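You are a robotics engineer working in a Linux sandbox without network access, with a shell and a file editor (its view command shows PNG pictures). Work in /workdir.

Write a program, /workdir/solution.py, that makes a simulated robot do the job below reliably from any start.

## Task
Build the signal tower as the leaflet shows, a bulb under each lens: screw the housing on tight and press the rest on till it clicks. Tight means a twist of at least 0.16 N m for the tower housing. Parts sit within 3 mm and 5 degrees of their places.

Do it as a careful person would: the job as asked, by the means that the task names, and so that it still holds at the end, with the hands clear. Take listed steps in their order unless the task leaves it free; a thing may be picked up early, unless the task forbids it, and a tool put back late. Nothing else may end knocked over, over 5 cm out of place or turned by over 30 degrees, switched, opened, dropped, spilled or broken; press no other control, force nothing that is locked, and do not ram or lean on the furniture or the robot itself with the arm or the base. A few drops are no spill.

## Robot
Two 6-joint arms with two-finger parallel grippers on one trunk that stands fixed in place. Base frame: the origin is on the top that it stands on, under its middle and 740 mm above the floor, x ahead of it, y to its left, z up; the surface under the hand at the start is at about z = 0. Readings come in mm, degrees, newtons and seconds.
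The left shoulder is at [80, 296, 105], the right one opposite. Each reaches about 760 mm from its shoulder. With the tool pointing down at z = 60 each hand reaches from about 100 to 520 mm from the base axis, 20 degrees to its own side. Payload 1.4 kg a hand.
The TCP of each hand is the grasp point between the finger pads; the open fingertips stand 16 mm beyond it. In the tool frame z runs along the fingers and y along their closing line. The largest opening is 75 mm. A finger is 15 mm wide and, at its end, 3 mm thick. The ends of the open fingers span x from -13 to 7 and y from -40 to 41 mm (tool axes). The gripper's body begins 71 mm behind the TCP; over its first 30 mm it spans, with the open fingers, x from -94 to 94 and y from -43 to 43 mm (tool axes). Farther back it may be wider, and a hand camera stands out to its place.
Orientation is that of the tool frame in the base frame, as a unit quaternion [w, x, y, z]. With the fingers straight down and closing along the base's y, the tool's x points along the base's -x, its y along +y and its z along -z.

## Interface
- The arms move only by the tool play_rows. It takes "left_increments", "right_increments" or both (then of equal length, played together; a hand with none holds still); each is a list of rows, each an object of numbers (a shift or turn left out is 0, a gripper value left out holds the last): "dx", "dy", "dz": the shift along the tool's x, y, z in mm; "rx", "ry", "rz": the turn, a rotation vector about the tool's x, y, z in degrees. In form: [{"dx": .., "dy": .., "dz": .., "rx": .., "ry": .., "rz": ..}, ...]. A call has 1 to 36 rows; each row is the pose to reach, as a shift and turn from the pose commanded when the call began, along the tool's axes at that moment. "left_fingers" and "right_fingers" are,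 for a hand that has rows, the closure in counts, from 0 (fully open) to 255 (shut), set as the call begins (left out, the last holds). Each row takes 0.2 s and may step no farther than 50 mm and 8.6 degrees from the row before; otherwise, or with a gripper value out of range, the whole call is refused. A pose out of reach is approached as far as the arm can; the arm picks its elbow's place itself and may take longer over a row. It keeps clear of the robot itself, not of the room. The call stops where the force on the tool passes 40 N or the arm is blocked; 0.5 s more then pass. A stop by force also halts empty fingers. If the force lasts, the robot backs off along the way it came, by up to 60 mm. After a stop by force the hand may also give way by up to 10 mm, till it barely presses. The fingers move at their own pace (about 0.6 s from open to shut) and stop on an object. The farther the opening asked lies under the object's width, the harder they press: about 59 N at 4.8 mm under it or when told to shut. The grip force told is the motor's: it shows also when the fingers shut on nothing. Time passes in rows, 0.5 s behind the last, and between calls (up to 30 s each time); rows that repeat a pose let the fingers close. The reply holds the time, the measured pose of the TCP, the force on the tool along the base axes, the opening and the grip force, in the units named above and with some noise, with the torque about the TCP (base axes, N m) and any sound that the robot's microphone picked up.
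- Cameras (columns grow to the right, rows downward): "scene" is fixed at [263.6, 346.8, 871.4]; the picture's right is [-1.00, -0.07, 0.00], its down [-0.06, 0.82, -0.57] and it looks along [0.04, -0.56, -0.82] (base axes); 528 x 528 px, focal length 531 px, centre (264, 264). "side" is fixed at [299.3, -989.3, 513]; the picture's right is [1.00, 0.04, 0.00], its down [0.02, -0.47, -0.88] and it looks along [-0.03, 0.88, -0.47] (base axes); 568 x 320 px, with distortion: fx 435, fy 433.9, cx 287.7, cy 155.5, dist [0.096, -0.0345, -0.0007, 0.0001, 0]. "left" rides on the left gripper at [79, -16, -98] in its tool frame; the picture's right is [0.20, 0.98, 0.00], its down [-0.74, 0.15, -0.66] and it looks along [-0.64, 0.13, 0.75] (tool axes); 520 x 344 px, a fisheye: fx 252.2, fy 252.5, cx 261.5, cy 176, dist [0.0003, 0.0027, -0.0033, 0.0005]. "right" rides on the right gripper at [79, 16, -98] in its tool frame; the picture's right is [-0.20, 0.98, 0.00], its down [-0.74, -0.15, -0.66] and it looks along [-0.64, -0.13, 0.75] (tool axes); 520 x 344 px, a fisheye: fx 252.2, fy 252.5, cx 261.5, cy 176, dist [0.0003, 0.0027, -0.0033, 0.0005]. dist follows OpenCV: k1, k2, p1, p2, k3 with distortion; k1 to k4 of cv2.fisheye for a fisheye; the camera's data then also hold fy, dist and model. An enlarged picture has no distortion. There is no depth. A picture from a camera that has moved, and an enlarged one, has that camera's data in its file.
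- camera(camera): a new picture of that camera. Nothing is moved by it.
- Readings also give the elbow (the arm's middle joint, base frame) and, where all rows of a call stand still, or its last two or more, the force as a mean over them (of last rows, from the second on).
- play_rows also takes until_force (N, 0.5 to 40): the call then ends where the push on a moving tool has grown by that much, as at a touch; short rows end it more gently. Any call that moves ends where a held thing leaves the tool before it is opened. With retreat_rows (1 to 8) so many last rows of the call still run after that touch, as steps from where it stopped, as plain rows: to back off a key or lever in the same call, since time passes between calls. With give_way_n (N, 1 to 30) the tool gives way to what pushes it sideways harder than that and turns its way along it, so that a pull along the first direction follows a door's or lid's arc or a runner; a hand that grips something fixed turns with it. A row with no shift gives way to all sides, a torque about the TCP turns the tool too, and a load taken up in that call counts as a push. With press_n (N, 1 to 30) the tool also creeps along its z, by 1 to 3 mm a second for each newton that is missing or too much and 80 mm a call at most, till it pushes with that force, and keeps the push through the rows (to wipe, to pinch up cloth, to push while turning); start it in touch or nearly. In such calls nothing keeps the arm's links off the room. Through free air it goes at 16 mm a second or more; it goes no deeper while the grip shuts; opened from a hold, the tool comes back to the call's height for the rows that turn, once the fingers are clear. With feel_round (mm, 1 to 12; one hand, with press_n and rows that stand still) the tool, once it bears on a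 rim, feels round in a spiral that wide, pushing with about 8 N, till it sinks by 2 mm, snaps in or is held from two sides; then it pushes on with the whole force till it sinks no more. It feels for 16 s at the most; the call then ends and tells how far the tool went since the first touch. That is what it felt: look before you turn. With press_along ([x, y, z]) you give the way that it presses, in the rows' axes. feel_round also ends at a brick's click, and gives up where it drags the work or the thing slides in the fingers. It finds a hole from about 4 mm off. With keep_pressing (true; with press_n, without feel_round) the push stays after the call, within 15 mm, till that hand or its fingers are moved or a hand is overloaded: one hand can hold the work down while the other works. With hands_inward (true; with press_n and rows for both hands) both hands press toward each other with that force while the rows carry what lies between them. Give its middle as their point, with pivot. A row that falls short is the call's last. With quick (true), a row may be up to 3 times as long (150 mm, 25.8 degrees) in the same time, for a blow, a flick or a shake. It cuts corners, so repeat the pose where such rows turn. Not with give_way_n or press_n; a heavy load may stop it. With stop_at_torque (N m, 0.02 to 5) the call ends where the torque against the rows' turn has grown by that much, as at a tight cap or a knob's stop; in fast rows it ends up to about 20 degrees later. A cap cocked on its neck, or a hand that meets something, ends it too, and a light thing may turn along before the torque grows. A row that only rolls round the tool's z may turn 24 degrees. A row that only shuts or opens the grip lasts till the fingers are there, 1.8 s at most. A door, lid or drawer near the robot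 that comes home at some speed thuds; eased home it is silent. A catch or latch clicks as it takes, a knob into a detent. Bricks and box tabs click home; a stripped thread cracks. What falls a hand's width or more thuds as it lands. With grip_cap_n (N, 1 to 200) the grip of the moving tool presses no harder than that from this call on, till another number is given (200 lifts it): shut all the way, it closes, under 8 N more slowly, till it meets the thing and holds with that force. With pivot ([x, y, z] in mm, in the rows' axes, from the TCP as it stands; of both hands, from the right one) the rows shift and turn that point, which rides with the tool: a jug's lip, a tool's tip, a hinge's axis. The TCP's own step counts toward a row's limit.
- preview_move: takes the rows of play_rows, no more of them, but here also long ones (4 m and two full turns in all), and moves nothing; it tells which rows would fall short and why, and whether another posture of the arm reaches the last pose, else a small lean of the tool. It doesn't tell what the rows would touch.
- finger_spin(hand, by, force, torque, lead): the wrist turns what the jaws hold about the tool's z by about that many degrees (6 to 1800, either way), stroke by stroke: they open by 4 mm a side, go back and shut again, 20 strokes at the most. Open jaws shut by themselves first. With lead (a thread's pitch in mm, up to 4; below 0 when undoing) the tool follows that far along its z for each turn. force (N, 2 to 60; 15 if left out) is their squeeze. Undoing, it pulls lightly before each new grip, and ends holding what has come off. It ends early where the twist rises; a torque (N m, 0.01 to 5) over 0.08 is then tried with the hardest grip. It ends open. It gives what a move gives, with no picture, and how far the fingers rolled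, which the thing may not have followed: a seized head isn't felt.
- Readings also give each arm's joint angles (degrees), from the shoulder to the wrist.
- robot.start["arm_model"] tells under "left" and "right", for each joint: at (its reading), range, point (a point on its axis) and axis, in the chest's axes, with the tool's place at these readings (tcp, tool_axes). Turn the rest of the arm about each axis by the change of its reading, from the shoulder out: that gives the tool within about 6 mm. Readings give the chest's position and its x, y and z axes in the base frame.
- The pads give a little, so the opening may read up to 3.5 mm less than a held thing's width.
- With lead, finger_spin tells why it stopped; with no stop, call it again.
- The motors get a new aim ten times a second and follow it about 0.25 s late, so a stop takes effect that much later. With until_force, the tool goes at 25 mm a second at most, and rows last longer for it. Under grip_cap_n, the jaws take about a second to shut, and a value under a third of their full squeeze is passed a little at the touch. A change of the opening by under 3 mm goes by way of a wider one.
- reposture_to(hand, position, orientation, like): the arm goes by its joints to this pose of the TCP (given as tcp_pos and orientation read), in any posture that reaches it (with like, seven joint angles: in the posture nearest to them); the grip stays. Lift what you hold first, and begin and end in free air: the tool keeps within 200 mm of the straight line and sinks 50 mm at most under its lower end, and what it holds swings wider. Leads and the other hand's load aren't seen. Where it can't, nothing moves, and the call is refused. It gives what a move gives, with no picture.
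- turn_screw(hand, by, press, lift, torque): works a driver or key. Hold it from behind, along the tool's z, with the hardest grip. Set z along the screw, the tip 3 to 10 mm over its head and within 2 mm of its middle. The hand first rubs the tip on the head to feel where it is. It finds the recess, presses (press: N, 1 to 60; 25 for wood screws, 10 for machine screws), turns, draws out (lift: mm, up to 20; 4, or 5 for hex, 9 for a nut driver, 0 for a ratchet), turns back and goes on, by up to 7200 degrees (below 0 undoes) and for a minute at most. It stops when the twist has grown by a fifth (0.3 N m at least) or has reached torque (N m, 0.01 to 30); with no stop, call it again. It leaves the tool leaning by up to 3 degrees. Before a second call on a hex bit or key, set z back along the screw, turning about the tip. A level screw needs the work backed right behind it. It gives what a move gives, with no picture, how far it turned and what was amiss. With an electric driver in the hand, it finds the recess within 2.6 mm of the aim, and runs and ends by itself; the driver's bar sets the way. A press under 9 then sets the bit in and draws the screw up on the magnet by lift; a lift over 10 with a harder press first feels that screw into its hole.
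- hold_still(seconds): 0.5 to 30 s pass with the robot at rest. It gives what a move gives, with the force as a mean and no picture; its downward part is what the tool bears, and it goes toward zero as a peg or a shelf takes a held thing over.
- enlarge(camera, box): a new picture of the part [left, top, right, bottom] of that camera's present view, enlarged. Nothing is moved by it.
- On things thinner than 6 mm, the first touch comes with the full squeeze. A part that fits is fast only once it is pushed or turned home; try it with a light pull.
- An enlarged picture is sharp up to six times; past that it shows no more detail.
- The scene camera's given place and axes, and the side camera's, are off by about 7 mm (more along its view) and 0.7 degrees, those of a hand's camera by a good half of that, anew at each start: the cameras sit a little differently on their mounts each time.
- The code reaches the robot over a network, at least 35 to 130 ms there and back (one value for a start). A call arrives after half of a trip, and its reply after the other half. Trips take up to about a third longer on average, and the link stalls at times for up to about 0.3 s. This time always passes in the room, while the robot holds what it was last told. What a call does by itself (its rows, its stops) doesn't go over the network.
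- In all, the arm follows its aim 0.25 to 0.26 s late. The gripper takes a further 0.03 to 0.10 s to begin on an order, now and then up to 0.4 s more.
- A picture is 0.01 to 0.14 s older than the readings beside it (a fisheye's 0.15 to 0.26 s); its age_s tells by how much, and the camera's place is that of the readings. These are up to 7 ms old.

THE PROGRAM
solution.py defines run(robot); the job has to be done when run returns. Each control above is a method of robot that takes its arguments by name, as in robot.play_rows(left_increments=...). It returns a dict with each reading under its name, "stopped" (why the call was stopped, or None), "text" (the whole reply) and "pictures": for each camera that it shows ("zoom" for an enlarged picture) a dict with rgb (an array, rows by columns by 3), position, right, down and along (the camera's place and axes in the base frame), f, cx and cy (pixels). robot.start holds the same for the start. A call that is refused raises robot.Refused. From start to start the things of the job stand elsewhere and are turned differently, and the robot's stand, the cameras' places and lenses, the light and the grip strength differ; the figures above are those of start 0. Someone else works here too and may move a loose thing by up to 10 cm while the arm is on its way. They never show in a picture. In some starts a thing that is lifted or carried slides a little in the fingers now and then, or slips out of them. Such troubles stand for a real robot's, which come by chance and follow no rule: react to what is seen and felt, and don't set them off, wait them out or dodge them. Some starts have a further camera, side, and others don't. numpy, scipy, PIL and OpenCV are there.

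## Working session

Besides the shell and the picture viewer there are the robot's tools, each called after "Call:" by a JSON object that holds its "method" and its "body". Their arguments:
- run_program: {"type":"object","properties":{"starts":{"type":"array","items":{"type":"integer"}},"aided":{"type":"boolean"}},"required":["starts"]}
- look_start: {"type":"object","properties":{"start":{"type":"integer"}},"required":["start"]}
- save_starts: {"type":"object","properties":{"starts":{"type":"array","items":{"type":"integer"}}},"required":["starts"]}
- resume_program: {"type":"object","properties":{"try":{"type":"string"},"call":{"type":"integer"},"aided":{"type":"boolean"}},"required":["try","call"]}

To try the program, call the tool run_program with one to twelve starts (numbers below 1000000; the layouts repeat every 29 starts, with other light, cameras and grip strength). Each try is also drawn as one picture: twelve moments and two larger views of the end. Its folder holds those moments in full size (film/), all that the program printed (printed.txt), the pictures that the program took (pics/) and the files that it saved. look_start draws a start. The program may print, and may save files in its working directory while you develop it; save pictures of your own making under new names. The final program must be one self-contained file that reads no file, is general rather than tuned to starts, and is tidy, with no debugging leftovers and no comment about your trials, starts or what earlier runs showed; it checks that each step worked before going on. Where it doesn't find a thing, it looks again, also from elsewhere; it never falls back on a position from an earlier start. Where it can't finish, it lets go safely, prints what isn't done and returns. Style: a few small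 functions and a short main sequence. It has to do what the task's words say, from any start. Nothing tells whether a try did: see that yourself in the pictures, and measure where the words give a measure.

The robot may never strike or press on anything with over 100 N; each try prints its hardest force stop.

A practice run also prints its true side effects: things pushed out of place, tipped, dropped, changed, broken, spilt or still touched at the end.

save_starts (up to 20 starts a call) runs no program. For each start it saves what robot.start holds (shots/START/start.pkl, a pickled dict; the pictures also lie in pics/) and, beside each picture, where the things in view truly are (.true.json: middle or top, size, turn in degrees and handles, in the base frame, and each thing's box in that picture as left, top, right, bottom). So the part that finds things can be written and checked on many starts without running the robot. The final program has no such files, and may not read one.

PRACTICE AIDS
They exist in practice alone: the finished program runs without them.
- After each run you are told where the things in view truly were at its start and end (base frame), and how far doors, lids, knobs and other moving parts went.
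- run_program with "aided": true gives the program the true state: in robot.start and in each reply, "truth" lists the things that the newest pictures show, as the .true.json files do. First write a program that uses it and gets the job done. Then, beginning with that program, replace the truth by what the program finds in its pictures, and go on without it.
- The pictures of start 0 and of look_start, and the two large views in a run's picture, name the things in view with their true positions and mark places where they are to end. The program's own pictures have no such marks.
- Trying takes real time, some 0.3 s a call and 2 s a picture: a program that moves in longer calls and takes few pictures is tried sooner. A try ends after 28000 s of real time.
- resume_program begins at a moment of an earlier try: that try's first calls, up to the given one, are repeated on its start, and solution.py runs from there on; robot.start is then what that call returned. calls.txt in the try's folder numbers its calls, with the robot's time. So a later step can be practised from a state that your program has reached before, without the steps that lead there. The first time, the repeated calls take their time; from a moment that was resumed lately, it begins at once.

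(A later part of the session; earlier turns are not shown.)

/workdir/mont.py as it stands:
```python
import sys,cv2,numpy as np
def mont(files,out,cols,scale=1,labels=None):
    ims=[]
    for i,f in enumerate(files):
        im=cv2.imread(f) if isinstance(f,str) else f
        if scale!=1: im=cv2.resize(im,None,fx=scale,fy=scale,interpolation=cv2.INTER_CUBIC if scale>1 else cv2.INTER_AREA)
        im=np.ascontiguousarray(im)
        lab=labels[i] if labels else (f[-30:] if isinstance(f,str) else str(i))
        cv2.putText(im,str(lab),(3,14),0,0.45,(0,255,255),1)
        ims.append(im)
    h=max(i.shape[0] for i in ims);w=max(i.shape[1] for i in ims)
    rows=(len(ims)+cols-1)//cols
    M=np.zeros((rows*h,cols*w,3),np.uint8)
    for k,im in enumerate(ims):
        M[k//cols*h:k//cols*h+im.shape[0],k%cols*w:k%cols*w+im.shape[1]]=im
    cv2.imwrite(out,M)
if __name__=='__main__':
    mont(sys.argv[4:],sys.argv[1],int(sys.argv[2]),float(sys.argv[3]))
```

Call:
{"method": "run_program", "body": {"starts": [0,1,2,3,4,6,7,8], "aided": true}}

```text
start 0: the program ran to its end; ended at 430 s after 186 calls; force stops 0; side effects: tower bulb3 is still touched; picture: runs/019_start0/film.png
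truly, at the start (base frame, mm): tower housing middle [372.0, -224.0, 21.0], turned -113.0 degrees; led bulb middle [289.0, -17.0, 13.0], turned 162.0 degrees; lens middle [580.0, -338.0, 21.0], turned 113.0 degrees; led bulb middle [110.0, 148.0, 13.0], turned -36.0 degrees; lens middle [363.0, -87.0, 21.0], turned 98.0 degrees; led bulb middle [112.0, -156.0, 13.0], turned -59.0 degrees; lens middle [301.0, -388.0, 21.0], turned 0.0 degrees; led bulb middle [280.0, -313.0, 13.0], turned -112.0 degrees; lens middle [146.0, -224.0, 21.0], turned -60.0 degrees; buzzer middle [425.0, -321.0, 16.0], turned 162.0 degrees; tower cap middle [234.0, -244.0, 10.0], turned -143.0 degrees; leaflet middle [558.0, -2.0, 133.0], turned -41.0 degrees
truly, at the end (base frame, mm): tower housing middle [283.0, -141.0, 29.0], turned -88.0 degrees; lens middle [283.0, -141.0, 63.0], turned 142.0 degrees; led bulb middle [110.0, 148.0, 13.0], turned -36.0 degrees; lens middle [283.0, -141.0, 97.0], turned 129.0 degrees; led bulb middle [283.0, -141.0, 90.0], turned -38.0 degrees; lens middle [301.0, -388.0, 21.0], turned 0.0 degrees; led bulb middle [174.0, -456.0, 131.0], turned -161.0 degrees; lens middle [146.0, -224.0, 21.0], turned -60.0 degrees; buzzer middle [425.0, -321.0, 16.0], turned 162.0 degrees; tower cap middle [234.0, -244.0, 10.0], turned -143.0 degrees; leaflet middle [558.0, -2.0, 133.0], turned -41.0 degrees
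trouble: the bulb at [ 284. -143.] cannot be brought within reach of the tower
trouble: the bulb at [ 285. -143.] cannot be brought within reach of the tower
trouble: the bulb at [ 283. -141.] cannot be brought within reach of the tower
trouble: the bulb at [ 283. -142.] cannot be brought within reach of the tower
trouble: the bulb at [ 284. -141.] cannot be brought within reach of the tower
Not done: bulb, orange, bulb, red, buzzer, cap (it failed again and again). [970s cpu 136]

start 1: the program ran to its end; ended at 62 s after 17 calls; force stops 0; side effects: none; picture: runs/019_start1/film.png
truly, at the start (base frame, mm): tower housing middle [107.0, -19.0, 21.0], turned -80.0 degrees; led bulb middle [241.0, 186.0, 13.0], turned 27.0 degrees; lens middle [205.0, -53.0, 21.0], turned -157.0 degrees; led bulb middle [438.0, 258.0, 13.0], turned 120.0 degrees; lens middle [322.0, 384.0, 21.0], turned 173.0 degrees; led bulb middle [242.0, 277.0, 13.0], turned 125.0 degrees; lens middle [317.0, 111.0, 21.0], turned -17.0 degrees; led bulb middle [382.0, 297.0, 13.0], turned 77.0 degrees; lens middle [525.0, 592.0, 21.0], turned 68.0 degrees; buzzer middle [152.0, 102.0, 16.0], turned -171.0 degrees; tower cap middle [539.0, 300.0, 10.0], turned 70.0 degrees; leaflet middle [588.0, 69.0, 133.0], turned -125.0 degrees
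truly, at the end (base frame, mm): tower housing middle [107.0, -19.0, 21.0], turned -80.0 degrees; led bulb middle [241.0, 186.0, 13.0], turned 27.0 degrees; lens middle [205.0, -53.0, 21.0], turned -157.0 degrees; led bulb middle [438.0, 258.0, 13.0], turned 120.0 degrees; lens middle [322.0, 384.0, 21.0], turned 173.0 degrees; led bulb middle [242.0, 277.0, 13.0], turned 125.0 degrees; lens middle [317.0, 111.0, 21.0], turned -17.0 degrees; led bulb middle [382.0, 297.0, 13.0], turned 77.0 degrees; lens middle [525.0, 592.0, 21.0], turned 68.0 degrees; buzzer middle [152.0, 102.0, 16.0], turned -171.0 degrees; tower cap middle [539.0, 300.0, 10.0], turned 70.0 degrees
Not done: housing, bulb, blue, bulb, green, bulb, orange, bulb, red, buzzer, cap (the right arm was stopped: stopped in row 24 (right hand): the arm was blocked; the commanded pose is now the measured one). [182s cpu 36]

start 2: the program ran to its end; ended at 908 s after 473 calls; force stops 0; side effects: none; picture: runs/019_start2/film.png
truly, at the start (base frame, mm): tower housing middle [389.0, -217.0, 21.0], turned 51.0 degrees; led bulb middle [294.0, 9.0, 13.0], turned 64.0 degrees; lens middle [301.0, -148.0, 21.0], turned -161.0 degrees; led bulb middle [407.0, 133.0, 13.0], turned -80.0 degrees; lens middle [174.0, 452.0, 21.0], turned 77.0 degrees; led bulb middle [350.0, 374.0, 13.0], turned 67.0 degrees; lens middle [179.0, -169.0, 21.0], turned 53.0 degrees; led bulb middle [79.0, 150.0, 13.0], turned -73.0 degrees; lens middle [196.0, 132.0, 21.0], turned 90.0 degrees; buzzer middle [351.0, 224.0, 16.0], turned 129.0 degrees; tower cap middle [260.0, 445.0, 10.0], turned 12.0 degrees; leaflet middle [588.0, 49.0, 133.0], turned -94.0 degrees
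truly, at the end (base frame, mm): tower housing middle [300.0, 100.0, 29.0], turned 81.0 degrees; led bulb middle [300.0, 100.0, 56.0], turned 75.0 degrees; lens middle [300.0, 100.0, 63.0], turned -141.0 degrees; lens middle [300.0, 100.0, 97.0], turned 16.0 degrees; led bulb middle [300.0, 100.0, 158.0], turned 17.0 degrees; lens middle [300.0, 100.0, 131.0], turned 73.0 degrees; led bulb middle [300.0, 100.0, 124.0], turned -150.0 degrees; lens middle [300.0, 100.0, 166.0], turned 80.0 degrees; buzzer middle [300.0, 100.0, 195.0], turned 109.0 degrees; tower cap middle [300.0, 100.0, 213.0], turned -77.0 degrees
trouble: the housing did not go home
trouble: the bulb is not where it was
trouble: the bulb did not go home
trouble: the bulb is not where it was
The tower is built. [2020s cpu 233]

start 3: the program ran to its end; ended at 572 s after 306 calls; force stops 0; side effects: none; picture: runs/019_start3/film.png
truly, at the start (base frame, mm): tower housing middle [216.0, -110.0, 21.0], turned -135.0 degrees; led bulb middle [474.0, 225.0, 13.0], turned 151.0 degrees; lens middle [406.0, 139.0, 21.0], turned 32.0 degrees; led bulb middle [289.0, 263.0, 13.0], turned -171.0 degrees; lens middle [262.0, 338.0, 21.0], turned 11.0 degrees; led bulb middle [592.0, 231.0, 13.0], turned 53.0 degrees; lens middle [246.0, 183.0, 21.0], turned 139.0 degrees; led bulb middle [338.0, 317.0, 13.0], turned -150.0 degrees; lens middle [611.0, 466.0, 21.0], turned -111.0 degrees; buzzer middle [93.0, 42.0, 16.0], turned 90.0 degrees; tower cap middle [518.0, 271.0, 10.0], turned -58.0 degrees; leaflet middle [576.0, 10.0, 133.0], turned -132.0 degrees
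truly, at the end (base frame, mm): tower housing middle [354.0, 212.0, 29.0], turned -83.0 degrees; led bulb middle [354.0, 212.0, 124.0], turned 170.0 degrees; lens middle [354.0, 212.0, 63.0], turned 42.0 degrees; led bulb middle [354.0, 212.0, 56.0], turned -161.0 degrees; lens middle [354.0, 212.0, 97.0], turned -19.0 degrees; led bulb middle [354.0, 212.0, 158.0], turned 44.0 degrees; lens middle [354.0, 212.0, 131.0], turned 120.0 degrees; led bulb middle [354.0, 212.0, 90.0], turned -160.0 degrees; lens middle [611.0, 466.0, 21.0], turned -111.0 degrees; buzzer middle [93.0, 42.0, 16.0], turned 90.0 degrees; tower cap middle [518.0, 271.0, 10.0], turned -58.0 degrees
  return _methods._mean(a, axis=axis, dtype=dtype,
  ret = ret.dtype.type(ret / rcount)
trouble: the red is not where it was
trouble: the red is not where it was
trouble: the red is not where it was
trouble: the red is not where it was
trouble: the red is not where it was
Not done: red, buzzer, cap (it failed again and again). [1301s cpu 147]

start 4: the program ran to its end; ended at 604 s after 346 calls; force stops 1, the hardest at 47 N; side effects: none; picture: runs/019_start4/film.png
truly, at the start (base frame, mm): tower housing middle [409.0, -519.0, 21.0], turned 149.0 degrees; led bulb middle [196.0, -363.0, 13.0], turned 0.0 degrees; lens middle [592.0, -330.0, 21.0], turned 104.0 degrees; led bulb middle [447.0, -275.0, 13.0], turned -141.0 degrees; lens middle [395.0, -83.0, 21.0], turned 49.0 degrees; led bulb middle [169.0, -275.0, 13.0], turned -18.0 degrees; lens middle [384.0, -381.0, 21.0], turned 69.0 degrees; led bulb middle [246.0, -315.0, 13.0], turned -8.0 degrees; lens middle [267.0, -16.0, 21.0], turned -144.0 degrees; buzzer middle [299.0, -267.0, 16.0], turned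 -30.0 degrees; tower cap middle [10.0, -123.0, 10.0], turned 69.0 degrees; leaflet middle [577.0, -12.0, 133.0], turned -50.0 degrees
truly, at the end (base frame, mm): tower housing middle [354.0, -212.0, 29.0], turned -160.0 degrees; led bulb middle [354.0, -212.0, 124.0], turned 80.0 degrees; lens middle [354.0, -212.0, 63.0], turned 124.0 degrees; led bulb middle [354.0, -212.0, 56.0], turned -142.0 degrees; lens middle [354.0, -212.0, 97.0], turned 39.0 degrees; led bulb middle [132.0, -340.0, 13.0], turned -18.0 degrees; lens middle [354.0, -212.0, 131.0], turned 99.0 degrees; led bulb middle [354.0, -212.0, 90.0], turned 32.0 degrees; lens middle [267.0, -16.0, 21.0], turned -144.0 degrees; buzzer middle [299.0, -267.0, 16.0], turned -30.0 degrees; tower cap middle [10.0, -123.0, 10.0], turned 69.0 degrees
trouble: the bulb is not in the fingers
trouble: the bulb is not in the fingers
trouble: the bulb is not in the fingers
trouble: the bulb is not in the fingers
trouble: the bulb is not in the fingers
Not done: bulb, red, buzzer, cap (it failed again and again). [1339s cpu 207]

start 6: the program ran to its end; ended at 601 s after 317 calls; force stops 0; side effects: none; picture: runs/019_start6/film.png
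truly, at the start (base frame, mm): tower housing middle [157.0, -150.0, 21.0], turned -45.0 degrees; led bulb middle [203.0, 362.0, 13.0], turned 99.0 degrees; lens middle [445.0, -137.0, 21.0], turned -104.0 degrees; led bulb middle [335.0, 416.0, 13.0], turned 118.0 degrees; lens middle [340.0, 85.0, 21.0], turned 3.0 degrees; led bulb middle [346.0, 237.0, 13.0], turned -111.0 degrees; lens middle [250.0, 65.0, 21.0], turned -10.0 degrees; led bulb middle [133.0, 467.0, 13.0], turned 50.0 degrees; lens middle [375.0, 164.0, 21.0], turned -165.0 degrees; buzzer middle [153.0, 239.0, 16.0], turned 175.0 degrees; tower cap middle [433.0, 530.0, 10.0], turned -5.0 degrees; leaflet middle [579.0, 168.0, 133.0], turned -90.0 degrees
truly, at the end (base frame, mm): tower housing middle [300.0, 200.0, 29.0], turned 38.0 degrees; led bulb middle [203.0, 362.0, 13.0], turned 99.0 degrees; lens middle [445.0, -137.0, 21.0], turned -104.0 degrees; led bulb middle [335.0, 416.0, 13.0], turned 118.0 degrees; lens middle [340.0, 85.0, 21.0], turned 3.0 degrees; led bulb middle [346.0, 237.0, 13.0], turned -111.0 degrees; lens middle [250.0, 65.0, 21.0], turned -10.0 degrees; led bulb middle [133.0, 467.0, 13.0], turned 50.0 degrees; lens middle [375.0, 164.0, 21.0], turned -165.0 degrees; buzzer middle [153.0, 239.0, 16.0], turned 175.0 degrees; tower cap middle [433.0, 530.0, 10.0], turned -5.0 degrees
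trouble: the bulb is not where it was
trouble: the bulb is not where it was
trouble: the bulb is not where it was
trouble: the bulb is not where it was
trouble: the bulb is not where it was
Not done: bulb, blue, bulb, green, bulb, orange, bulb, red, buzzer, cap (it failed again and again). [1434s cpu 371]

start 7: the program ran to its end; ended at 2538 s after 1214 calls; force stops 1, the hardest at 42 N; side effects: none; picture: runs/019_start7/film.png
truly, at the start (base frame, mm): tower housing middle [253.0, 299.0, 21.0], turned -79.0 degrees; led bulb middle [607.0, 431.0, 13.0], turned 175.0 degrees; lens middle [101.0, -54.0, 21.0], turned 162.0 degrees; led bulb middle [231.0, 108.0, 13.0], turned 88.0 degrees; lens middle [491.0, 272.0, 21.0], turned -122.0 degrees; led bulb middle [565.0, 326.0, 13.0], turned -162.0 degrees; lens middle [159.0, 177.0, 21.0], turned 67.0 degrees; led bulb middle [304.0, 139.0, 13.0], turned -64.0 degrees; lens middle [443.0, 527.0, 21.0], turned -97.0 degrees; buzzer middle [402.0, 132.0, 16.0], turned 11.0 degrees; tower cap middle [343.0, 487.0, 10.0], turned 63.0 degrees; leaflet middle [553.0, 26.0, 133.0], turned -129.0 degrees
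truly, at the end (base frame, mm): tower housing middle [354.0, 212.0, 29.0], turned -108.0 degrees; led bulb middle [354.0, 212.0, 124.0], turned 145.0 degrees; lens middle [354.0, 212.0, 63.0], turned -128.0 degrees; led bulb middle [354.0, 212.0, 56.0], turned 119.0 degrees; lens middle [354.0, 212.0, 97.0], turned -132.0 degrees; led bulb middle [354.0, 212.0, 90.0], turned 177.0 degrees; lens middle [354.0, 212.0, 131.0], turned 67.0 degrees; led bulb middle [323.0, 61.0, 9.0], turned -126.0 degrees; lens middle [443.0, 527.0, 21.0], turned -97.0 degrees; buzzer middle [402.0, 132.0, 16.0], turned 11.0 degrees; tower cap middle [343.0, 487.0, 10.0], turned 63.0 degrees
trouble: no bulb was found
trouble: no bulb was found
trouble: no bulb was found
trouble: the right arm was stopped: stopped in row 6 (right hand): the arm was blocked; the commanded pose is now the measured one
trouble: the right arm was stopped: stopped in row 2 (right hand): the arm was blocked; the commanded pose is now the measured one
Not done: bulb, red, buzzer, cap (it failed again and again). [5553s cpu 1526]

start 8: the program ran to its end; ended at 510 s after 269 calls; force stops 0; side effects: none; picture: runs/019_start8/film.png
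truly, at the start (base frame, mm): tower housing middle [182.0, 234.0, 21.0], turned -9.0 degrees; led bulb middle [495.0, 341.0, 13.0], turned -128.0 degrees; lens middle [177.0, 50.0, 21.0], turned -48.0 degrees; led bulb middle [233.0, 323.0, 13.0], turned 19.0 degrees; lens middle [547.0, 290.0, 21.0], turned -95.0 degrees; led bulb middle [449.0, 306.0, 13.0], turned 138.0 degrees; lens middle [426.0, 225.0, 21.0], turned -79.0 degrees; led bulb middle [544.0, 503.0, 13.0], turned -95.0 degrees; lens middle [360.0, 531.0, 21.0], turned 62.0 degrees; buzzer middle [349.0, 300.0, 16.0], turned -62.0 degrees; tower cap middle [650.0, 474.0, 10.0], turned -161.0 degrees; leaflet middle [606.0, 77.0, 133.0], turned -130.0 degrees
truly, at the end (base frame, mm): tower housing middle [354.0, 212.0, 29.0], turned -38.0 degrees; led bulb middle [354.0, 212.0, 124.0], turned -128.0 degrees; lens middle [354.0, 212.0, 63.0], turned -7.0 degrees; led bulb middle [354.0, 212.0, 90.0], turned -31.0 degrees; lens middle [354.0, 212.0, 97.0], turned -115.0 degrees; led bulb middle [354.0, 212.0, 56.0], turned 168.0 degrees; lens middle [354.0, 212.0, 131.0], turned -69.0 degrees; led bulb middle [354.0, 212.0, 158.0], turned -145.0 degrees; lens middle [354.0, 212.0, 166.0], turned 3.0 degrees; buzzer middle [354.0, 212.0, 195.0], turned -132.0 degrees; tower cap middle [354.0, 212.0, 213.0], turned 158.0 degrees
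The tower is built. [1127s cpu 104]
```

```bash
cd /workdir; cat > dev/brief.sh <<'E'
#!/bin/bash
# brief.sh run from to
grep -v -e '^  tower' -e '^checkpoint' -e '^leaflet' /workdir/runs/$1/out.txt | sed -n "${2:-1},${3:-999}p" | cut -c1-${4:-150}
E
chmod +x dev/brief.sh; grep -n -e '^==' -e trouble -e stuck -e snapped -e ferry -e tighten -e stroke -e gap runs/019_start0/out.txt | cut -c1-150; tail -50 runs/019_start0/out.txt | head -42 | cut -c1-150
```

```text
6:== housing t 215 call 16
25:  stuck housing [1.96 0.55 3.03] 34
27:tighten right 19 0.0
29:  stroke 179 False [-0.92, 1.31, 0.06] [6.3, 4.7, 3.5] [ 281.33 -141.42    5.97]
30:  stroke 179 False [-1.01, 1.01, 0.01] [5.1, 5.0, 4.7] [ 280.88 -141.06    4.35]
31:  stroke 178 False [-0.09, 0.12, 0.01] [3.0, 1.7, 2.9] [ 280.23 -139.42    4.79]
32:  stroke 168 True [-0.27, 0.09, -0.1] [-1.6, 0.8, 0.1] [ 279.74 -139.64    4.96]
33:  stroke 5 True [-0.16, -0.01, -0.23] [0.1, 2.9, 2.8] [ 281.33 -143.29    6.38]
36:  gap -1.7811013772591018
38:== bulb t 409 call 63
57:  snapped bulb [ 4.52  1.57 -3.16] 83
59:== blue t 475 call 85
78:  snapped blue [ 2.53  1.07 -3.2 ] 106
80:== bulb t 554 call 108
102:  snapped bulb [ 1.85 -2.63 -1.26] 130
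104:== green t 646 call 132
117:  snapped green [ 0.44  0.18 -0.97] 147
119:== bulb t 713 call 149
141:  stuck bulb [2.47 0.3  8.92] 171
145:  stuck bulb [6.34 1.93 8.78] 173
150:trouble: the top of the tower does not show
151:trouble: the bulb at [ 284. -143.] cannot be brought within reach of the tower
152:trouble: the bulb at [ 285. -143.] cannot be brought within reach of the tower
153:trouble: the bulb at [ 283. -141.] cannot be brought within reach of the tower
154:trouble: the bulb at [ 283. -142.] cannot be brought within reach of the tower
155:trouble: the bulb at [ 284. -141.] cannot be brought within reach of the tower
  sight green [ 1.   -0.52 -0.72] 0.8
  held [ 6.39 -0.49 29.29] [-0.38  0.   -0.93] 0.8 48.6
  held [ 6.43 -0.79 31.79] [-0.36  0.   -0.93] 0.77 48.6
  tower [ 1.24  0.05 -0.29] [-0.  0.  1.] 0.79
  held [ 7.11 -0.74 31.73] [-0.37  0.   -0.93] 0.79 48.6
  tower [ 0.92  0.65 -0.8 ] [-0. -0.  1.] 0.89
  miss [ 0.25 -0.31 -1.5 ] 0.3
  pressed heard: snap [0.2, -0.6, 9.6] [ 0.74  0.72 -0.9 ]
  held [ 6.89 -0.87 31.64] [-0.37  0.   -0.93] 0.76 48.6
  tower [0.53 0.51 0.23] [0.02 0.   1.  ] 0.89
  snapped green [ 0.44  0.18 -0.97] 147
checkpoint 05 call 149
== bulb t 713 call 149
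take bulb [ 278.74 -313.77    0.  ] right 22 -3.5
  sight bulb [-2.84  1.67  1.48] 0.79
  sight bulb [-0.64  0.09 -0.32] 0.67
  held [ 8.57 -0.24 22.81] [-0.28  0.03 -0.96] 0.59 15.5
  held [ 8.64 -0.14 22.63] [-0.28  0.02 -0.96] 0.52 15.5
  tower [1.51 0.05 0.52] [-0.01 -0.01  1.  ] 0.8
  held [ 8.26 -0.17 25.87] [-0.45  0.01 -0.89] 0.48 15.5
  tower [0.59 0.93 0.06] [-0.01 -0.    1.  ] 0.82
  miss [-1.26  0.44  2.12] 10.0
  held [ 7.78 -0.63 26.62] [-0.46  0.02 -0.89] 0.46 15.5
  tower [ 1.25  0.29 -0.61] [-0.   -0.01  1.  ] 0.88
  miss [-1.52 -0.45  0.76] 0.8
  held [ 7.95 -0.84 27.53] [-0.56  0.03 -0.83] 0.52 15.5
  tower [ 0.5   0.8  -0.52] [-0. -0.  1.] 0.88
  miss [-0.84  0.58  2.12] 7.0
  held [ 5.59 -0.69 31.5 ] [-0.52 -0.02 -0.85] 0.54 15.5
  tower [ 0.43  0.93 -0.74] [-0. -0.  1.] 0.87
  miss [-3.94 -2.18  1.23] 3.7
  pressed  [-3.1, -3.1, 10.9] [ 3.34  2.1  -2.9 ]
  held [ 0.65 -1.86 22.92] [-0.76 -0.01 -0.64] 0.38 15.5
  tower [ 0.67  0.7  -1.9 ] [0.01 0.   1.  ] 0.81
  stuck bulb [2.47 0.3  8.92] 171
  pressed  [-1.1, -0.6, 7.6] [3.26 0.94 7.28]
  held [-2.97 -2.12 25.22] [-0.92 -0.01 -0.4 ] 0.58 15.5
  tower [ 0.61  0.9  -1.46] [0. 0. 1.] 0.79
  stuck bulb [6.34 1.93 8.78] 173
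  held [-8.9  -2.62 23.14] [-0.97 -0.03 -0.23] 0.55 15.5
  tower [ 3.16 -1.78 -1.33] [0.   0.01 1.  ] 0.76
  held [-9.07 -2.85 23.7 ] [-0.96 -0.01 -0.26] 0.58 15.5
```

```bash
cd /workdir && python3 mont.py v/a.png 4 0.75 $(ls runs/019_start0/fit_*.jpg | tail -24 | awk 'NR<=4 || NR%2==0' | head -16)
```

```text
(no output)
```

View /workdir/v/a.png

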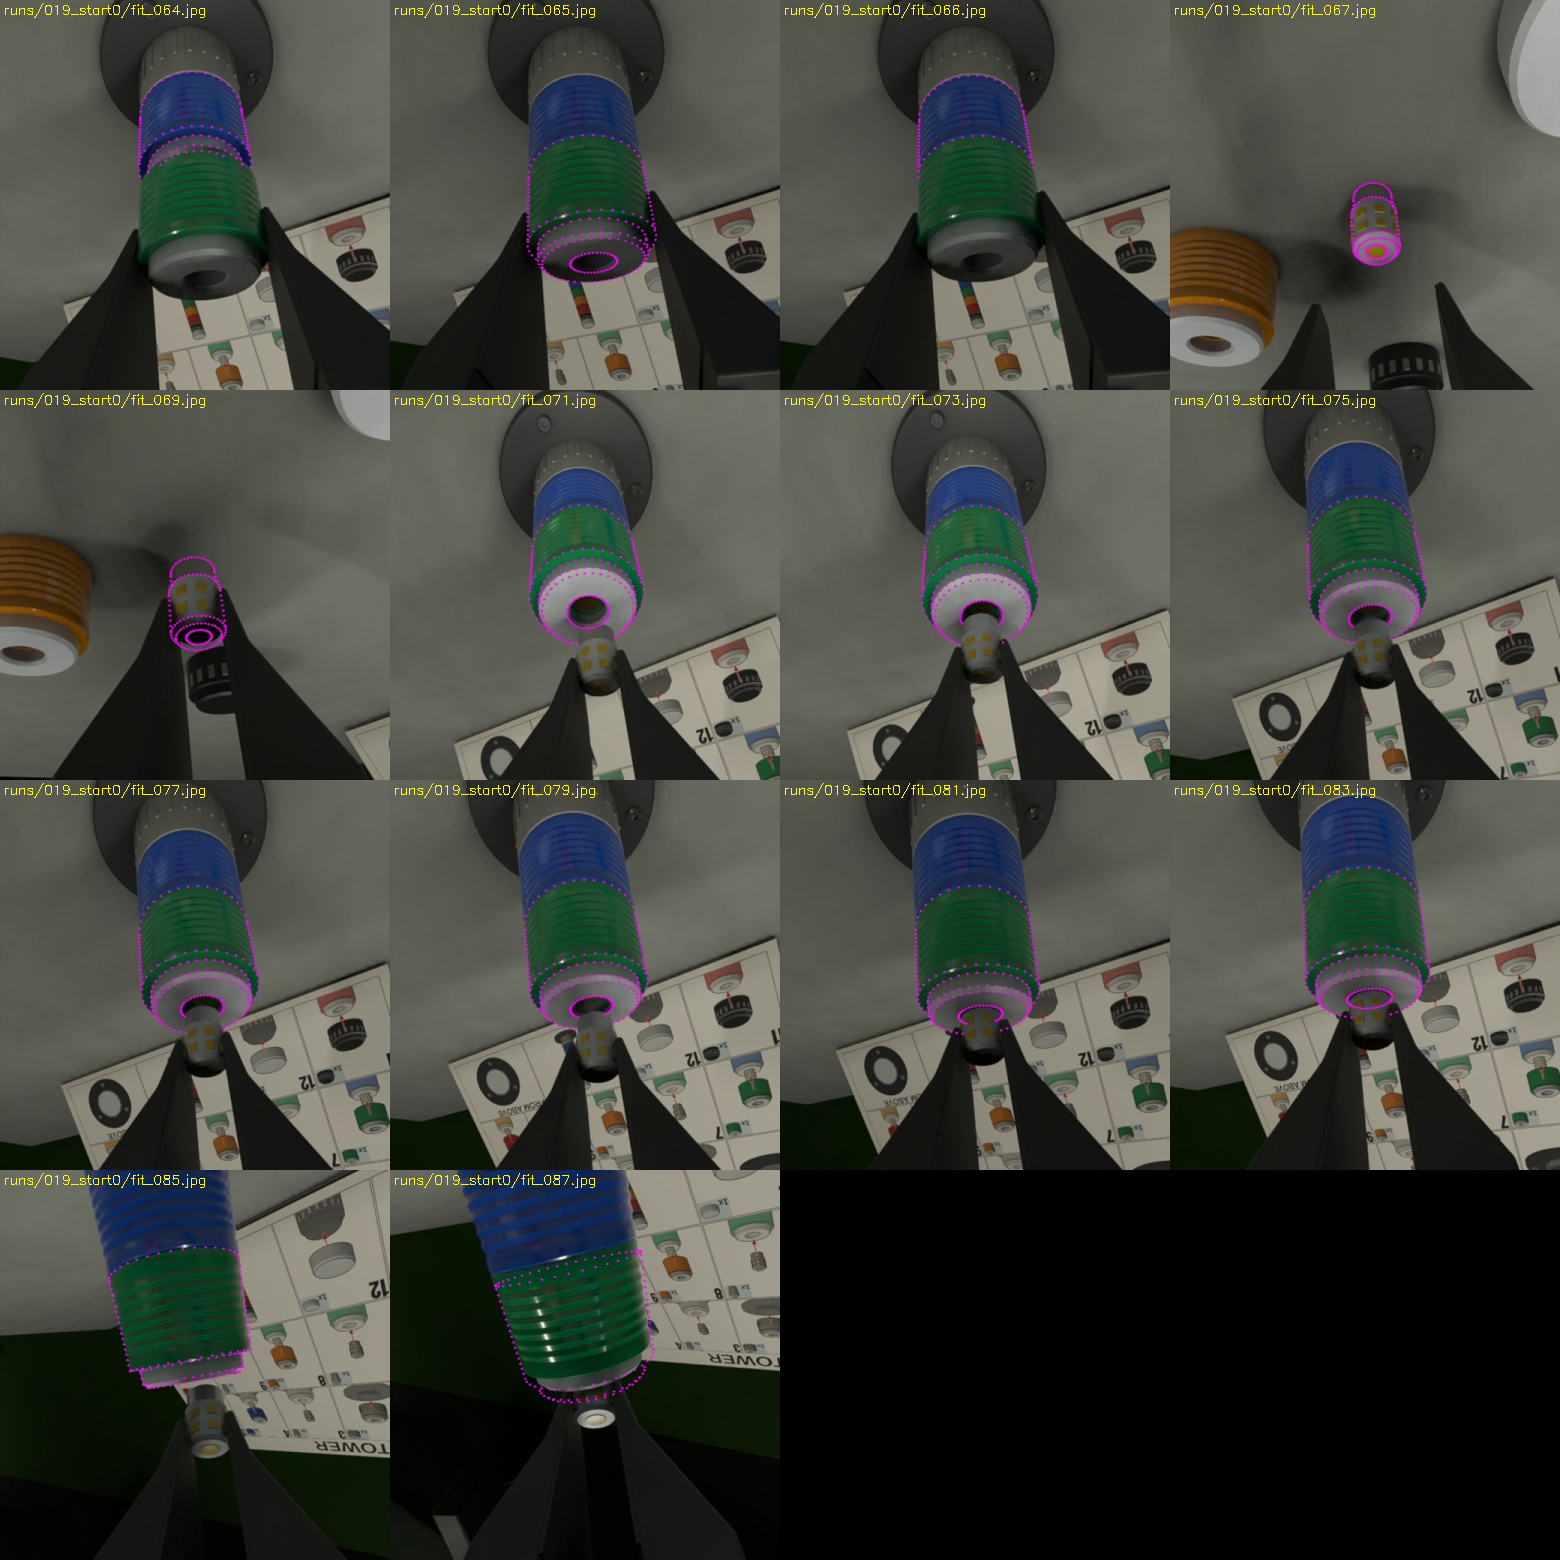

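```bash
cd /workdir && for s in 2 3 4 6 7 8; do echo "#### $s"; grep -e '^map' -e '^==' -e trouble -e stuck -e snapped -e ferry -e '^take' -e tighten -e gap runs/019_start$s/out.txt | cut -c1-230 | sed -e 's/^== \([a-z]*\) t [0-9]* call/\n== \1/' -e 's/  */ /g' | tr '\n' ';' | sed 's/;;/\n/g' | cut -c1-420; echo; done
```

```text
#### 2
map base(298,102|0.76) gree(173,453|0.93) cap(259,445|0.90) oran(179,-173|0.93) hous(387,-218|0.78) bulb(347,375|0.76) blue(300,-150|0.92) buzz(350,225|0.79) red(195,133|0.95) bulb(294,9|0.74) bulb(404,135|0.74) bulb(77,149|0.79)
== housing 16;take housing [ 387.33 -218.49 0. ] right 22 -3.6; stuck housing [-4. -1.9 14.53] 39; stuck housing [-5.59 -3.61 13.3 ] 41; stuck housing [ 3.93 2.76 23.77] 56; stuck housing [11.72 9.9 20.41] 58; stuck housing [-3.68 -8.68 13.39] 73; stuck housing [ 3.68 -11.07 8.83] 75;trouble: the housing did not go home
== housing 83;take housing [391.54 2.43 0. ] left 22 -3.3; stuck housing [ 1.97 -1.07 2.83] 103;tighten left 19 0.0; gap -1.9215488090948467
== bulb 132;take bulb [293.86 9.37 0. ] left 22 -2.7; snapped bulb [ 3.28 -1.93 -2.41] 150
== blue 152;take blue [ 300.18 -150.09 0. ] left 28 -3.0; snapped blue [ 2.35 -1.14 -2.81] 171
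== bulb 173;take bulb [403.21 134.72 0. ] left 22 -2.7; snapped bulb [ 0.09 0. -0.43] 189
== green 191;take green [172.97 452.36 0. ] left 22 -3.8; snapped green [0.5 0.04 0.38] 212
== bulb 214;take bulb [ 77.34 148.69 0. ] right 28 -3.2;trouble: the bulb is not where it was
== bulb 224;take bulb [ 77.46 150.86 0. ] right 28 -3.3; stuck bulb [1.57 1.84 1.69] 273; stuck bulb [2.04 1.89 1.6 ] 275; stuck bulb [ 0.05 -1.49 5.72] 288; stuck bulb [ 1.26 4.23 -3.61] 290; stuck bulb [5.16 6.7 4.61] 305; stuck bulb [6.35 2.46 4.51] 307;trouble: the bulb did not go home
== bulb 315;take bulb [390.91 0.03 -0. ] right 28 -3.0;trouble: the bulb is not where it was
== bulb 319;take bulb [367.58 -14.7 0. ] left 28 -2.9; snapped bulb [ 2.55 -1.01 -1.61] 363
== orange 365;take orange [ 178.21 -171.52 0. ] left 28 -3.1; snapped orange [-0.4 0.31 -0.52] 386
== bulb 388;take bulb [349.4 374.1 0. ] left 28 -3.1; snapped bulb [ 1.26 -0.91 -0.95] 405
== red 407;take red [195.73 132.26 0. ] left 28 -3.8; snapped red [0.09 0.04 0.45] 428
== buzzer 430;take buzzer [351.69 224.02 0. ] left 28 -4.0; snapped buzzer [ 0.34 -0.29 0. ] 448
== cap 450;take cap [260.4 446.14 0. ] left 35 -5.3; stuck cap [ 1.01 -0.41 0.48] 468; snapped cap [-0.03 0.37 -0. ] 470;

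#### 3
map base(353,212|0.85) oran(247,183|0.92) red(614,468|0.85) cap(519,271|0.90) hous(217,-112|0.81) gree(263,339|0.81) buzz(92,44|0.78) blue(407,139|0.88) bulb(290,264|0.81) bulb(338,317|0.82) bulb(594,233|0.79) bulb(475,225|0.78)
== housing 14;take housing [ 216.55 -111.81 0. ] left 28 -3.4; stuck housing [ 1.74 -0.37 3.4 ] 32;tighten left 19 0.0; gap 0.0966090323622506
== bulb 65;take bulb [288.32 263.72 0. ] left 22 -3.7; stuck bulb [-0.86 0.23 4.34] 80; snapped bulb [ 2.44 -0.77 -2.03] 82
== blue 84;take blue [405.79 138.33 0. ] left 22 -3.0; snapped blue [ 2.01 0.04 -2.33] 98
== bulb 100;take bulb [336.6 316.15 0. ] left 22 -2.8; snapped bulb [ 1.31 -0.41 -1.23] 116
== green 118;take green [261.16 338.61 0. ] left 22 -3.3; snapped green [-0.45 0.1 -0.76] 134
== bulb 136;take bulb [473.08 225.09 0. ] left 28 -4.7; stuck bulb [-2.62 1.23 8.57] 157; stuck bulb [ 21.45 -2.59 -16.24] 159; stuck bulb [-4.62 1.75 -3.45] 174; stuck bulb [-3.82 0.19 4.17] 176; stuck bulb [ 1.23 0.84 -1.99] 190; stuck bulb [ 9.59 -4.19 -2.45] 192;trouble: the bulb did not go home
== bulb 200;take bulb [421.03 90.38 0. ] left 28 -2.9; snapped bulb [ 0.96 -0.06 -0.87] 215
== orange 217;take orange [245.72 183.1 0. ] left 28 -3.8; snapped orange [-1.08 0.43 0.63] 230
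== bulb 232;take bulb [592.46 232.54 0. ] left 35 -3.6; snapped bulb [ 5.42 -2.02 -1.13] 248
== red 250;take red [610.43 466.21 0. ] left 35 -5.4;trouble: the red is not where it was
== red 254;take red [610.9 467.37 0. ] left 35 -5.7;trouble: the red is not where it was
== red 265;take red [611.12 467.27 0. ] left 35 -5.8;trouble: the red is not where it was
== red 275;take red [610.94 466.98 0. ] left 35 -5.7;trouble: the red is not where it was
== red 285;take red [611.22 467.19 0. ] left 35 -5.9;trouble: the red is not where it was
== red 295;take red [611.28 467.21 0. ] left 35 -5.9;trouble: the red is not where it was;

#### 4
map base(358,-213|0.85) gree(401,-84|0.94) red(271,-17|0.93) cap(13,-123|0.88) oran(388,-383|0.92) blue(598,-332|0.90) hous(414,-521|0.90) buzz(304,-269|0.90) bulb(200,-365|0.84) bulb(250,-317|0.83) bulb(452,-277|0.79) bulb(173,-2
== housing 61;take housing [ 414.03 -520.66 0. ] right 22 -3.3; stuck housing [1.95 0.13 3.03] 76;tighten right 19 0.0; gap 0.08186419918568788
== bulb 107;take bulb [ 451.13 -277.05 0. ] right 22 -3.0;trouble: the right arm was stopped: stopped in row 7 (right hand): the force on the tool passed its limit at 47 N (the readings are from after the stop); the commanded pose is now the measured one
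== bulb 128;take bulb [ 485.82 -150.32 0. ] right 22 -3.0; snapped bulb [ 2.39 0.31 -2.36] 144
== blue 146;take blue [ 597.18 -331.89 0. ] right 28 -3.3; snapped blue [ 1.69 0.32 -2.15] 161
== bulb 163;take bulb [ 250.37 -317.24 0. ] right 22 -4.0; snapped bulb [ 1.89 0.63 -1.48] 177
== green 179;take green [400.49 -84.96 0. ] right 28 -2.9; snapped green [-0.08 -0. -0.67] 196
== bulb 198;take bulb [ 173.11 -277.49 0. ] right 15 -6.1;trouble: the bulb is not where it was
== bulb 202;take bulb [ 199.86 -365.63 0. ] right 22 -4.2; snapped bulb [ 1.18 0.01 -1.15] 221
== orange 223;take orange [ 388.27 -383.34 0. ] right 28 -3.0; snapped orange [-0.51 -0.25 0.14] 238
== bulb 240;ferry bulb [ 136.06 -342.62 0. ] [ 210. -360. 0.] right 0;trouble: the bulb is not in the fingers
== bulb 255;ferry bulb [ 135.89 -342.52 0. ] [ 210. -360. 0.] right 0;trouble: the bulb is not in the fingers
== bulb 273;ferry bulb [ 135.81 -342.31 0. ] [ 210. -360. 0.] right 0;trouble: the bulb is not in the fingers
== bulb 291;ferry bulb [ 135.98 -342.38 0. ] [ 210. -360. 0.] right 0;trouble: the bulb is not in the fingers
== bulb 309;ferry bulb [ 135.92 -342.29 0. ] [ 210. -360. 0.] right 0;trouble: the bulb is not in the fingers
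== bulb 327;ferry bulb [ 136.12 -342.17 0. ] [ 210. -360. 0.] right 0;trouble: the bulb is not in the fingers;

#### 6
map base(299,201|0.82) oran(250,65|0.93) gree(340,86|0.92) cap(432,531|0.90) red(375,165|0.91) bulb(335,416|0.82) bulb(203,363|0.84) blue(446,-139|0.93) hous(158,-153|0.82) bulb(345,238|0.79) cap(155,-144|0.88) buzz(153,241|0.90) 
== housing 47;take housing [ 157.88 -153.48 0. ] left 22 -7.0; stuck housing [1.9 0.25 3.14] 64;tighten left 19 0.0; gap -1.7341107975029253
== bulb 93;take bulb [344.92 237.2 0. ] left 22 -5.7;trouble: the bulb is not where it was
== bulb 100;take bulb [344.46 235.47 0. ] left 22 -7.8;trouble: the bulb is not where it was
== bulb 143;take bulb [344.44 235.16 0. ] left 22 -7.8;trouble: the bulb is not where it was
== bulb 186;take bulb [343.99 235.15 0. ] left 22 -7.8;trouble: the bulb is not where it was
== bulb 230;take bulb [344.02 234.98 0. ] left 22 -7.8;trouble: the bulb is not where it was
== bulb 272;take bulb [344.35 234.84 0. ] left 22 -7.7;trouble: the bulb is not where it was;

#### 7
map base(353,218|0.81) red(441,533|0.94) cap(343,493|0.94) gree(491,279|0.91) oran(159,183|0.95) hous(252,306|0.88) blue(101,-52|0.92) buzz(402,138|0.84) bulb(563,334|0.80) bulb(604,439|0.79) cap(-127,-80|0.72) bulb(232,113|0.76) 
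== housing 16;take housing [252.39 305.6 0. ] left 22 -3.8; stuck housing [1.98 0.11 3.04] 38;tighten left 19 0.0; gap 0.9956984584177349
== bulb 71;take bulb [304.21 144.12 0. ] left 22 -3.5; stuck bulb [ 0.2 -0.27 6.12] 86;trouble: the top of the tower does not show
== bulb 95;take bulb [331.09 59.71 0. ] left 22 -2.8;trouble: the bulb is not where it was
== bulb 99;take bulb [231.58 110.3 0. ] left 22 -4.9; snapped bulb [ 1.7 -0.43 -1.43] 239
== blue 241;take blue [100.52 -53.29 0. ] left 22 -8.0; snapped blue [ 1.36 -0.03 -1.71] 256
== bulb 258;take bulb [565.27 329.27 0. ] left 22 -3.3; snapped bulb [ 1.17 0.16 -0.82] 399
== green 401;take green [492.01 275.16 0. ] left 22 -3.4; snapped green [0.03 0.04 0.69] 415
== bulb 417;take bulb [607.34 433.84 0. ] left 35 -3.6; snapped bulb [-5.81 2.44 0.19] 562
== orange 564;take orange [158.48 181.18 0. ] left 22 -4.2; snapped orange [-0.73 0.16 0.31] 579
== bulb 581;trouble: no bulb was found
== bulb 706;trouble: no bulb was found
== bulb 832;trouble: no bulb was found
== bulb 960;trouble: no bulb was found
== bulb 1087;trouble: the right arm was stopped: stopped in row 6 (right hand): the arm was blocked; the commanded pose is now the measured one
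== bulb 1177;trouble: the right arm was stopped: stopped in row 2 (right hand): the arm was blocked; the commanded pose is now the measured one;

#### 8
map base(349,212|0.76) red(359,530|0.91) gree(542,289|0.88) blue(176,51|0.92) cap(644,471|0.86) oran(424,224|0.85) bulb(539,500|0.79) hous(181,234|0.77) buzz(347,300|0.78) bulb(491,340|0.75) bulb(232,324|0.82) bulb(446,305|0.73)
== housing 16;take housing [180.82 234.23 0. ] left 15 -5.7; stuck housing [ 2. -0.35 2.85] 31;tighten left 19 0.0; gap 0.8625341130129396
== bulb 64;take bulb [445.54 305.88 0. ] left 22 -5.5; snapped bulb [-0.06 -0.18 -0.47] 79
== blue 81;take blue [175.71 50.86 0. ] left 22 -3.4; snapped blue [ 1.73 -0.07 -2.42] 97
== bulb 99;take bulb [232.42 323.68 0. ] left 22 -3.8; snapped bulb [ 1.14 -0.58 -0.87] 112
== green 114;take green [542.32 289.34 0. ] left 28 -3.1; snapped green [ 0.76 -0.09 -0.94] 131
== bulb 133;take bulb [492.03 339.08 0. ] left 28 -4.1; snapped bulb [ 2. -0.48 -1.29] 148
== orange 150;take orange [425.18 223.12 0. ] left 15 -8.2; snapped orange [-0.09 0.04 -0.23] 165
== bulb 167;take bulb [540.04 499.35 0. ] left 28 -3.1; snapped bulb [ 0.77 -0.14 -0.71] 184
== red 186;take red [358.73 529.42 0. ] left 28 -3.1; snapped red [-0.32 -0.01 0.58] 203
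== buzzer 205;take buzzer [346.97 299.56 0. ] left 22 -11.3; snapped buzzer [ 0.82 -0.11 -0.15] 224
== cap 226;ferry cap [644.78 470.93 0. ] [630. 420. 0.] left 42;take cap [632.49 419.22 0. ] left 35 -4.9; stuck cap [ 1.77 -0.54 0.29] 264; snapped cap [ 1.38 -0.01 -1.07] 266;
```

```bash
cd /workdir && grep -n -e sight -e trouble runs/019_start3/out.txt | tail -12; grep -n -e sight -e trouble runs/019_start6/out.txt | tail -14;  tail -22 runs/019_start4/out.txt | head -12; ls runs/019_start3/fit_*.jpg | tail -3; python3 mont.py v/a.png 4 0.75 $(ls runs/019_start3/fit_*.jpg | tail -4) $(ls runs/019_start6/fit_*.jpg | tail -4) $(ls runs/019_start4/fit_*.jpg | tail -4)
```

```text
229:  sight red [-8.91 -8.21 -2.22] 0.37
230:trouble: the red is not where it was
233:  sight red [14.47 -1.02 -0.3 ] 0.3
234:trouble: the red is not where it was
237:  sight red [ 5.37 -5.05  1.1 ] 0.17
238:trouble: the red is not where it was
241:  sight red [-15.91  14.72   1.38] 0.25
242:trouble: the red is not where it was
245:  sight red [13.    5.79  0.44] 0.21
246:trouble: the red is not where it was
249:  sight red [11.04  1.53 -0.46] 0.35
250:trouble: the red is not where it was
40:  sight bulb [ 1.32  1.51 -0.79] 0.33
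41:trouble: the bulb is not where it was
44:  sight bulb [-0.54  0.73  0.69] 0.51
45:  sight bulb [ 1.83  5.19 -0.41] 0.3
46:trouble: the bulb is not where it was
49:  sight bulb [ 1.1   0.78 -0.21] 0.54
50:  sight bulb [ 0.51 -2.3   0.89] 0.35
51:trouble: the bulb is not where it was
54:  sight bulb [0.44 1.47 0.2 ] 0.52
55:  sight bulb [-4.04  4.54  0.09] 0.3
56:trouble: the bulb is not where it was
59:  sight bulb [-0.09  0.49  0.09] 0.5
60:  sight bulb [ 7.15 -6.25 -0.29] 0.3
61:trouble: the bulb is not where it was
trouble: the bulb is not in the fingers
== bulb t 1161 call 273
ferry bulb [ 135.81 -342.31    0.  ] [ 210. -360.    0.] right 0
  sight bulb [0.86 3.56 5.53] 0.86
  sight bulb [0.2  2.46 5.21] 0.86
trouble: the bulb is not in the fingers
== bulb t 1204 call 291
ferry bulb [ 135.98 -342.38    0.  ] [ 210. -360.    0.] right 0
  sight bulb [0.61 3.51 4.65] 0.86
  sight bulb [0.38 0.26 3.16] 0.84
trouble: the bulb is not in the fingers
== bulb t 1248 call 309
runs/019_start3/fit_135.jpg
runs/019_start3/fit_136.jpg
runs/019_start3/fit_137.jpg
```

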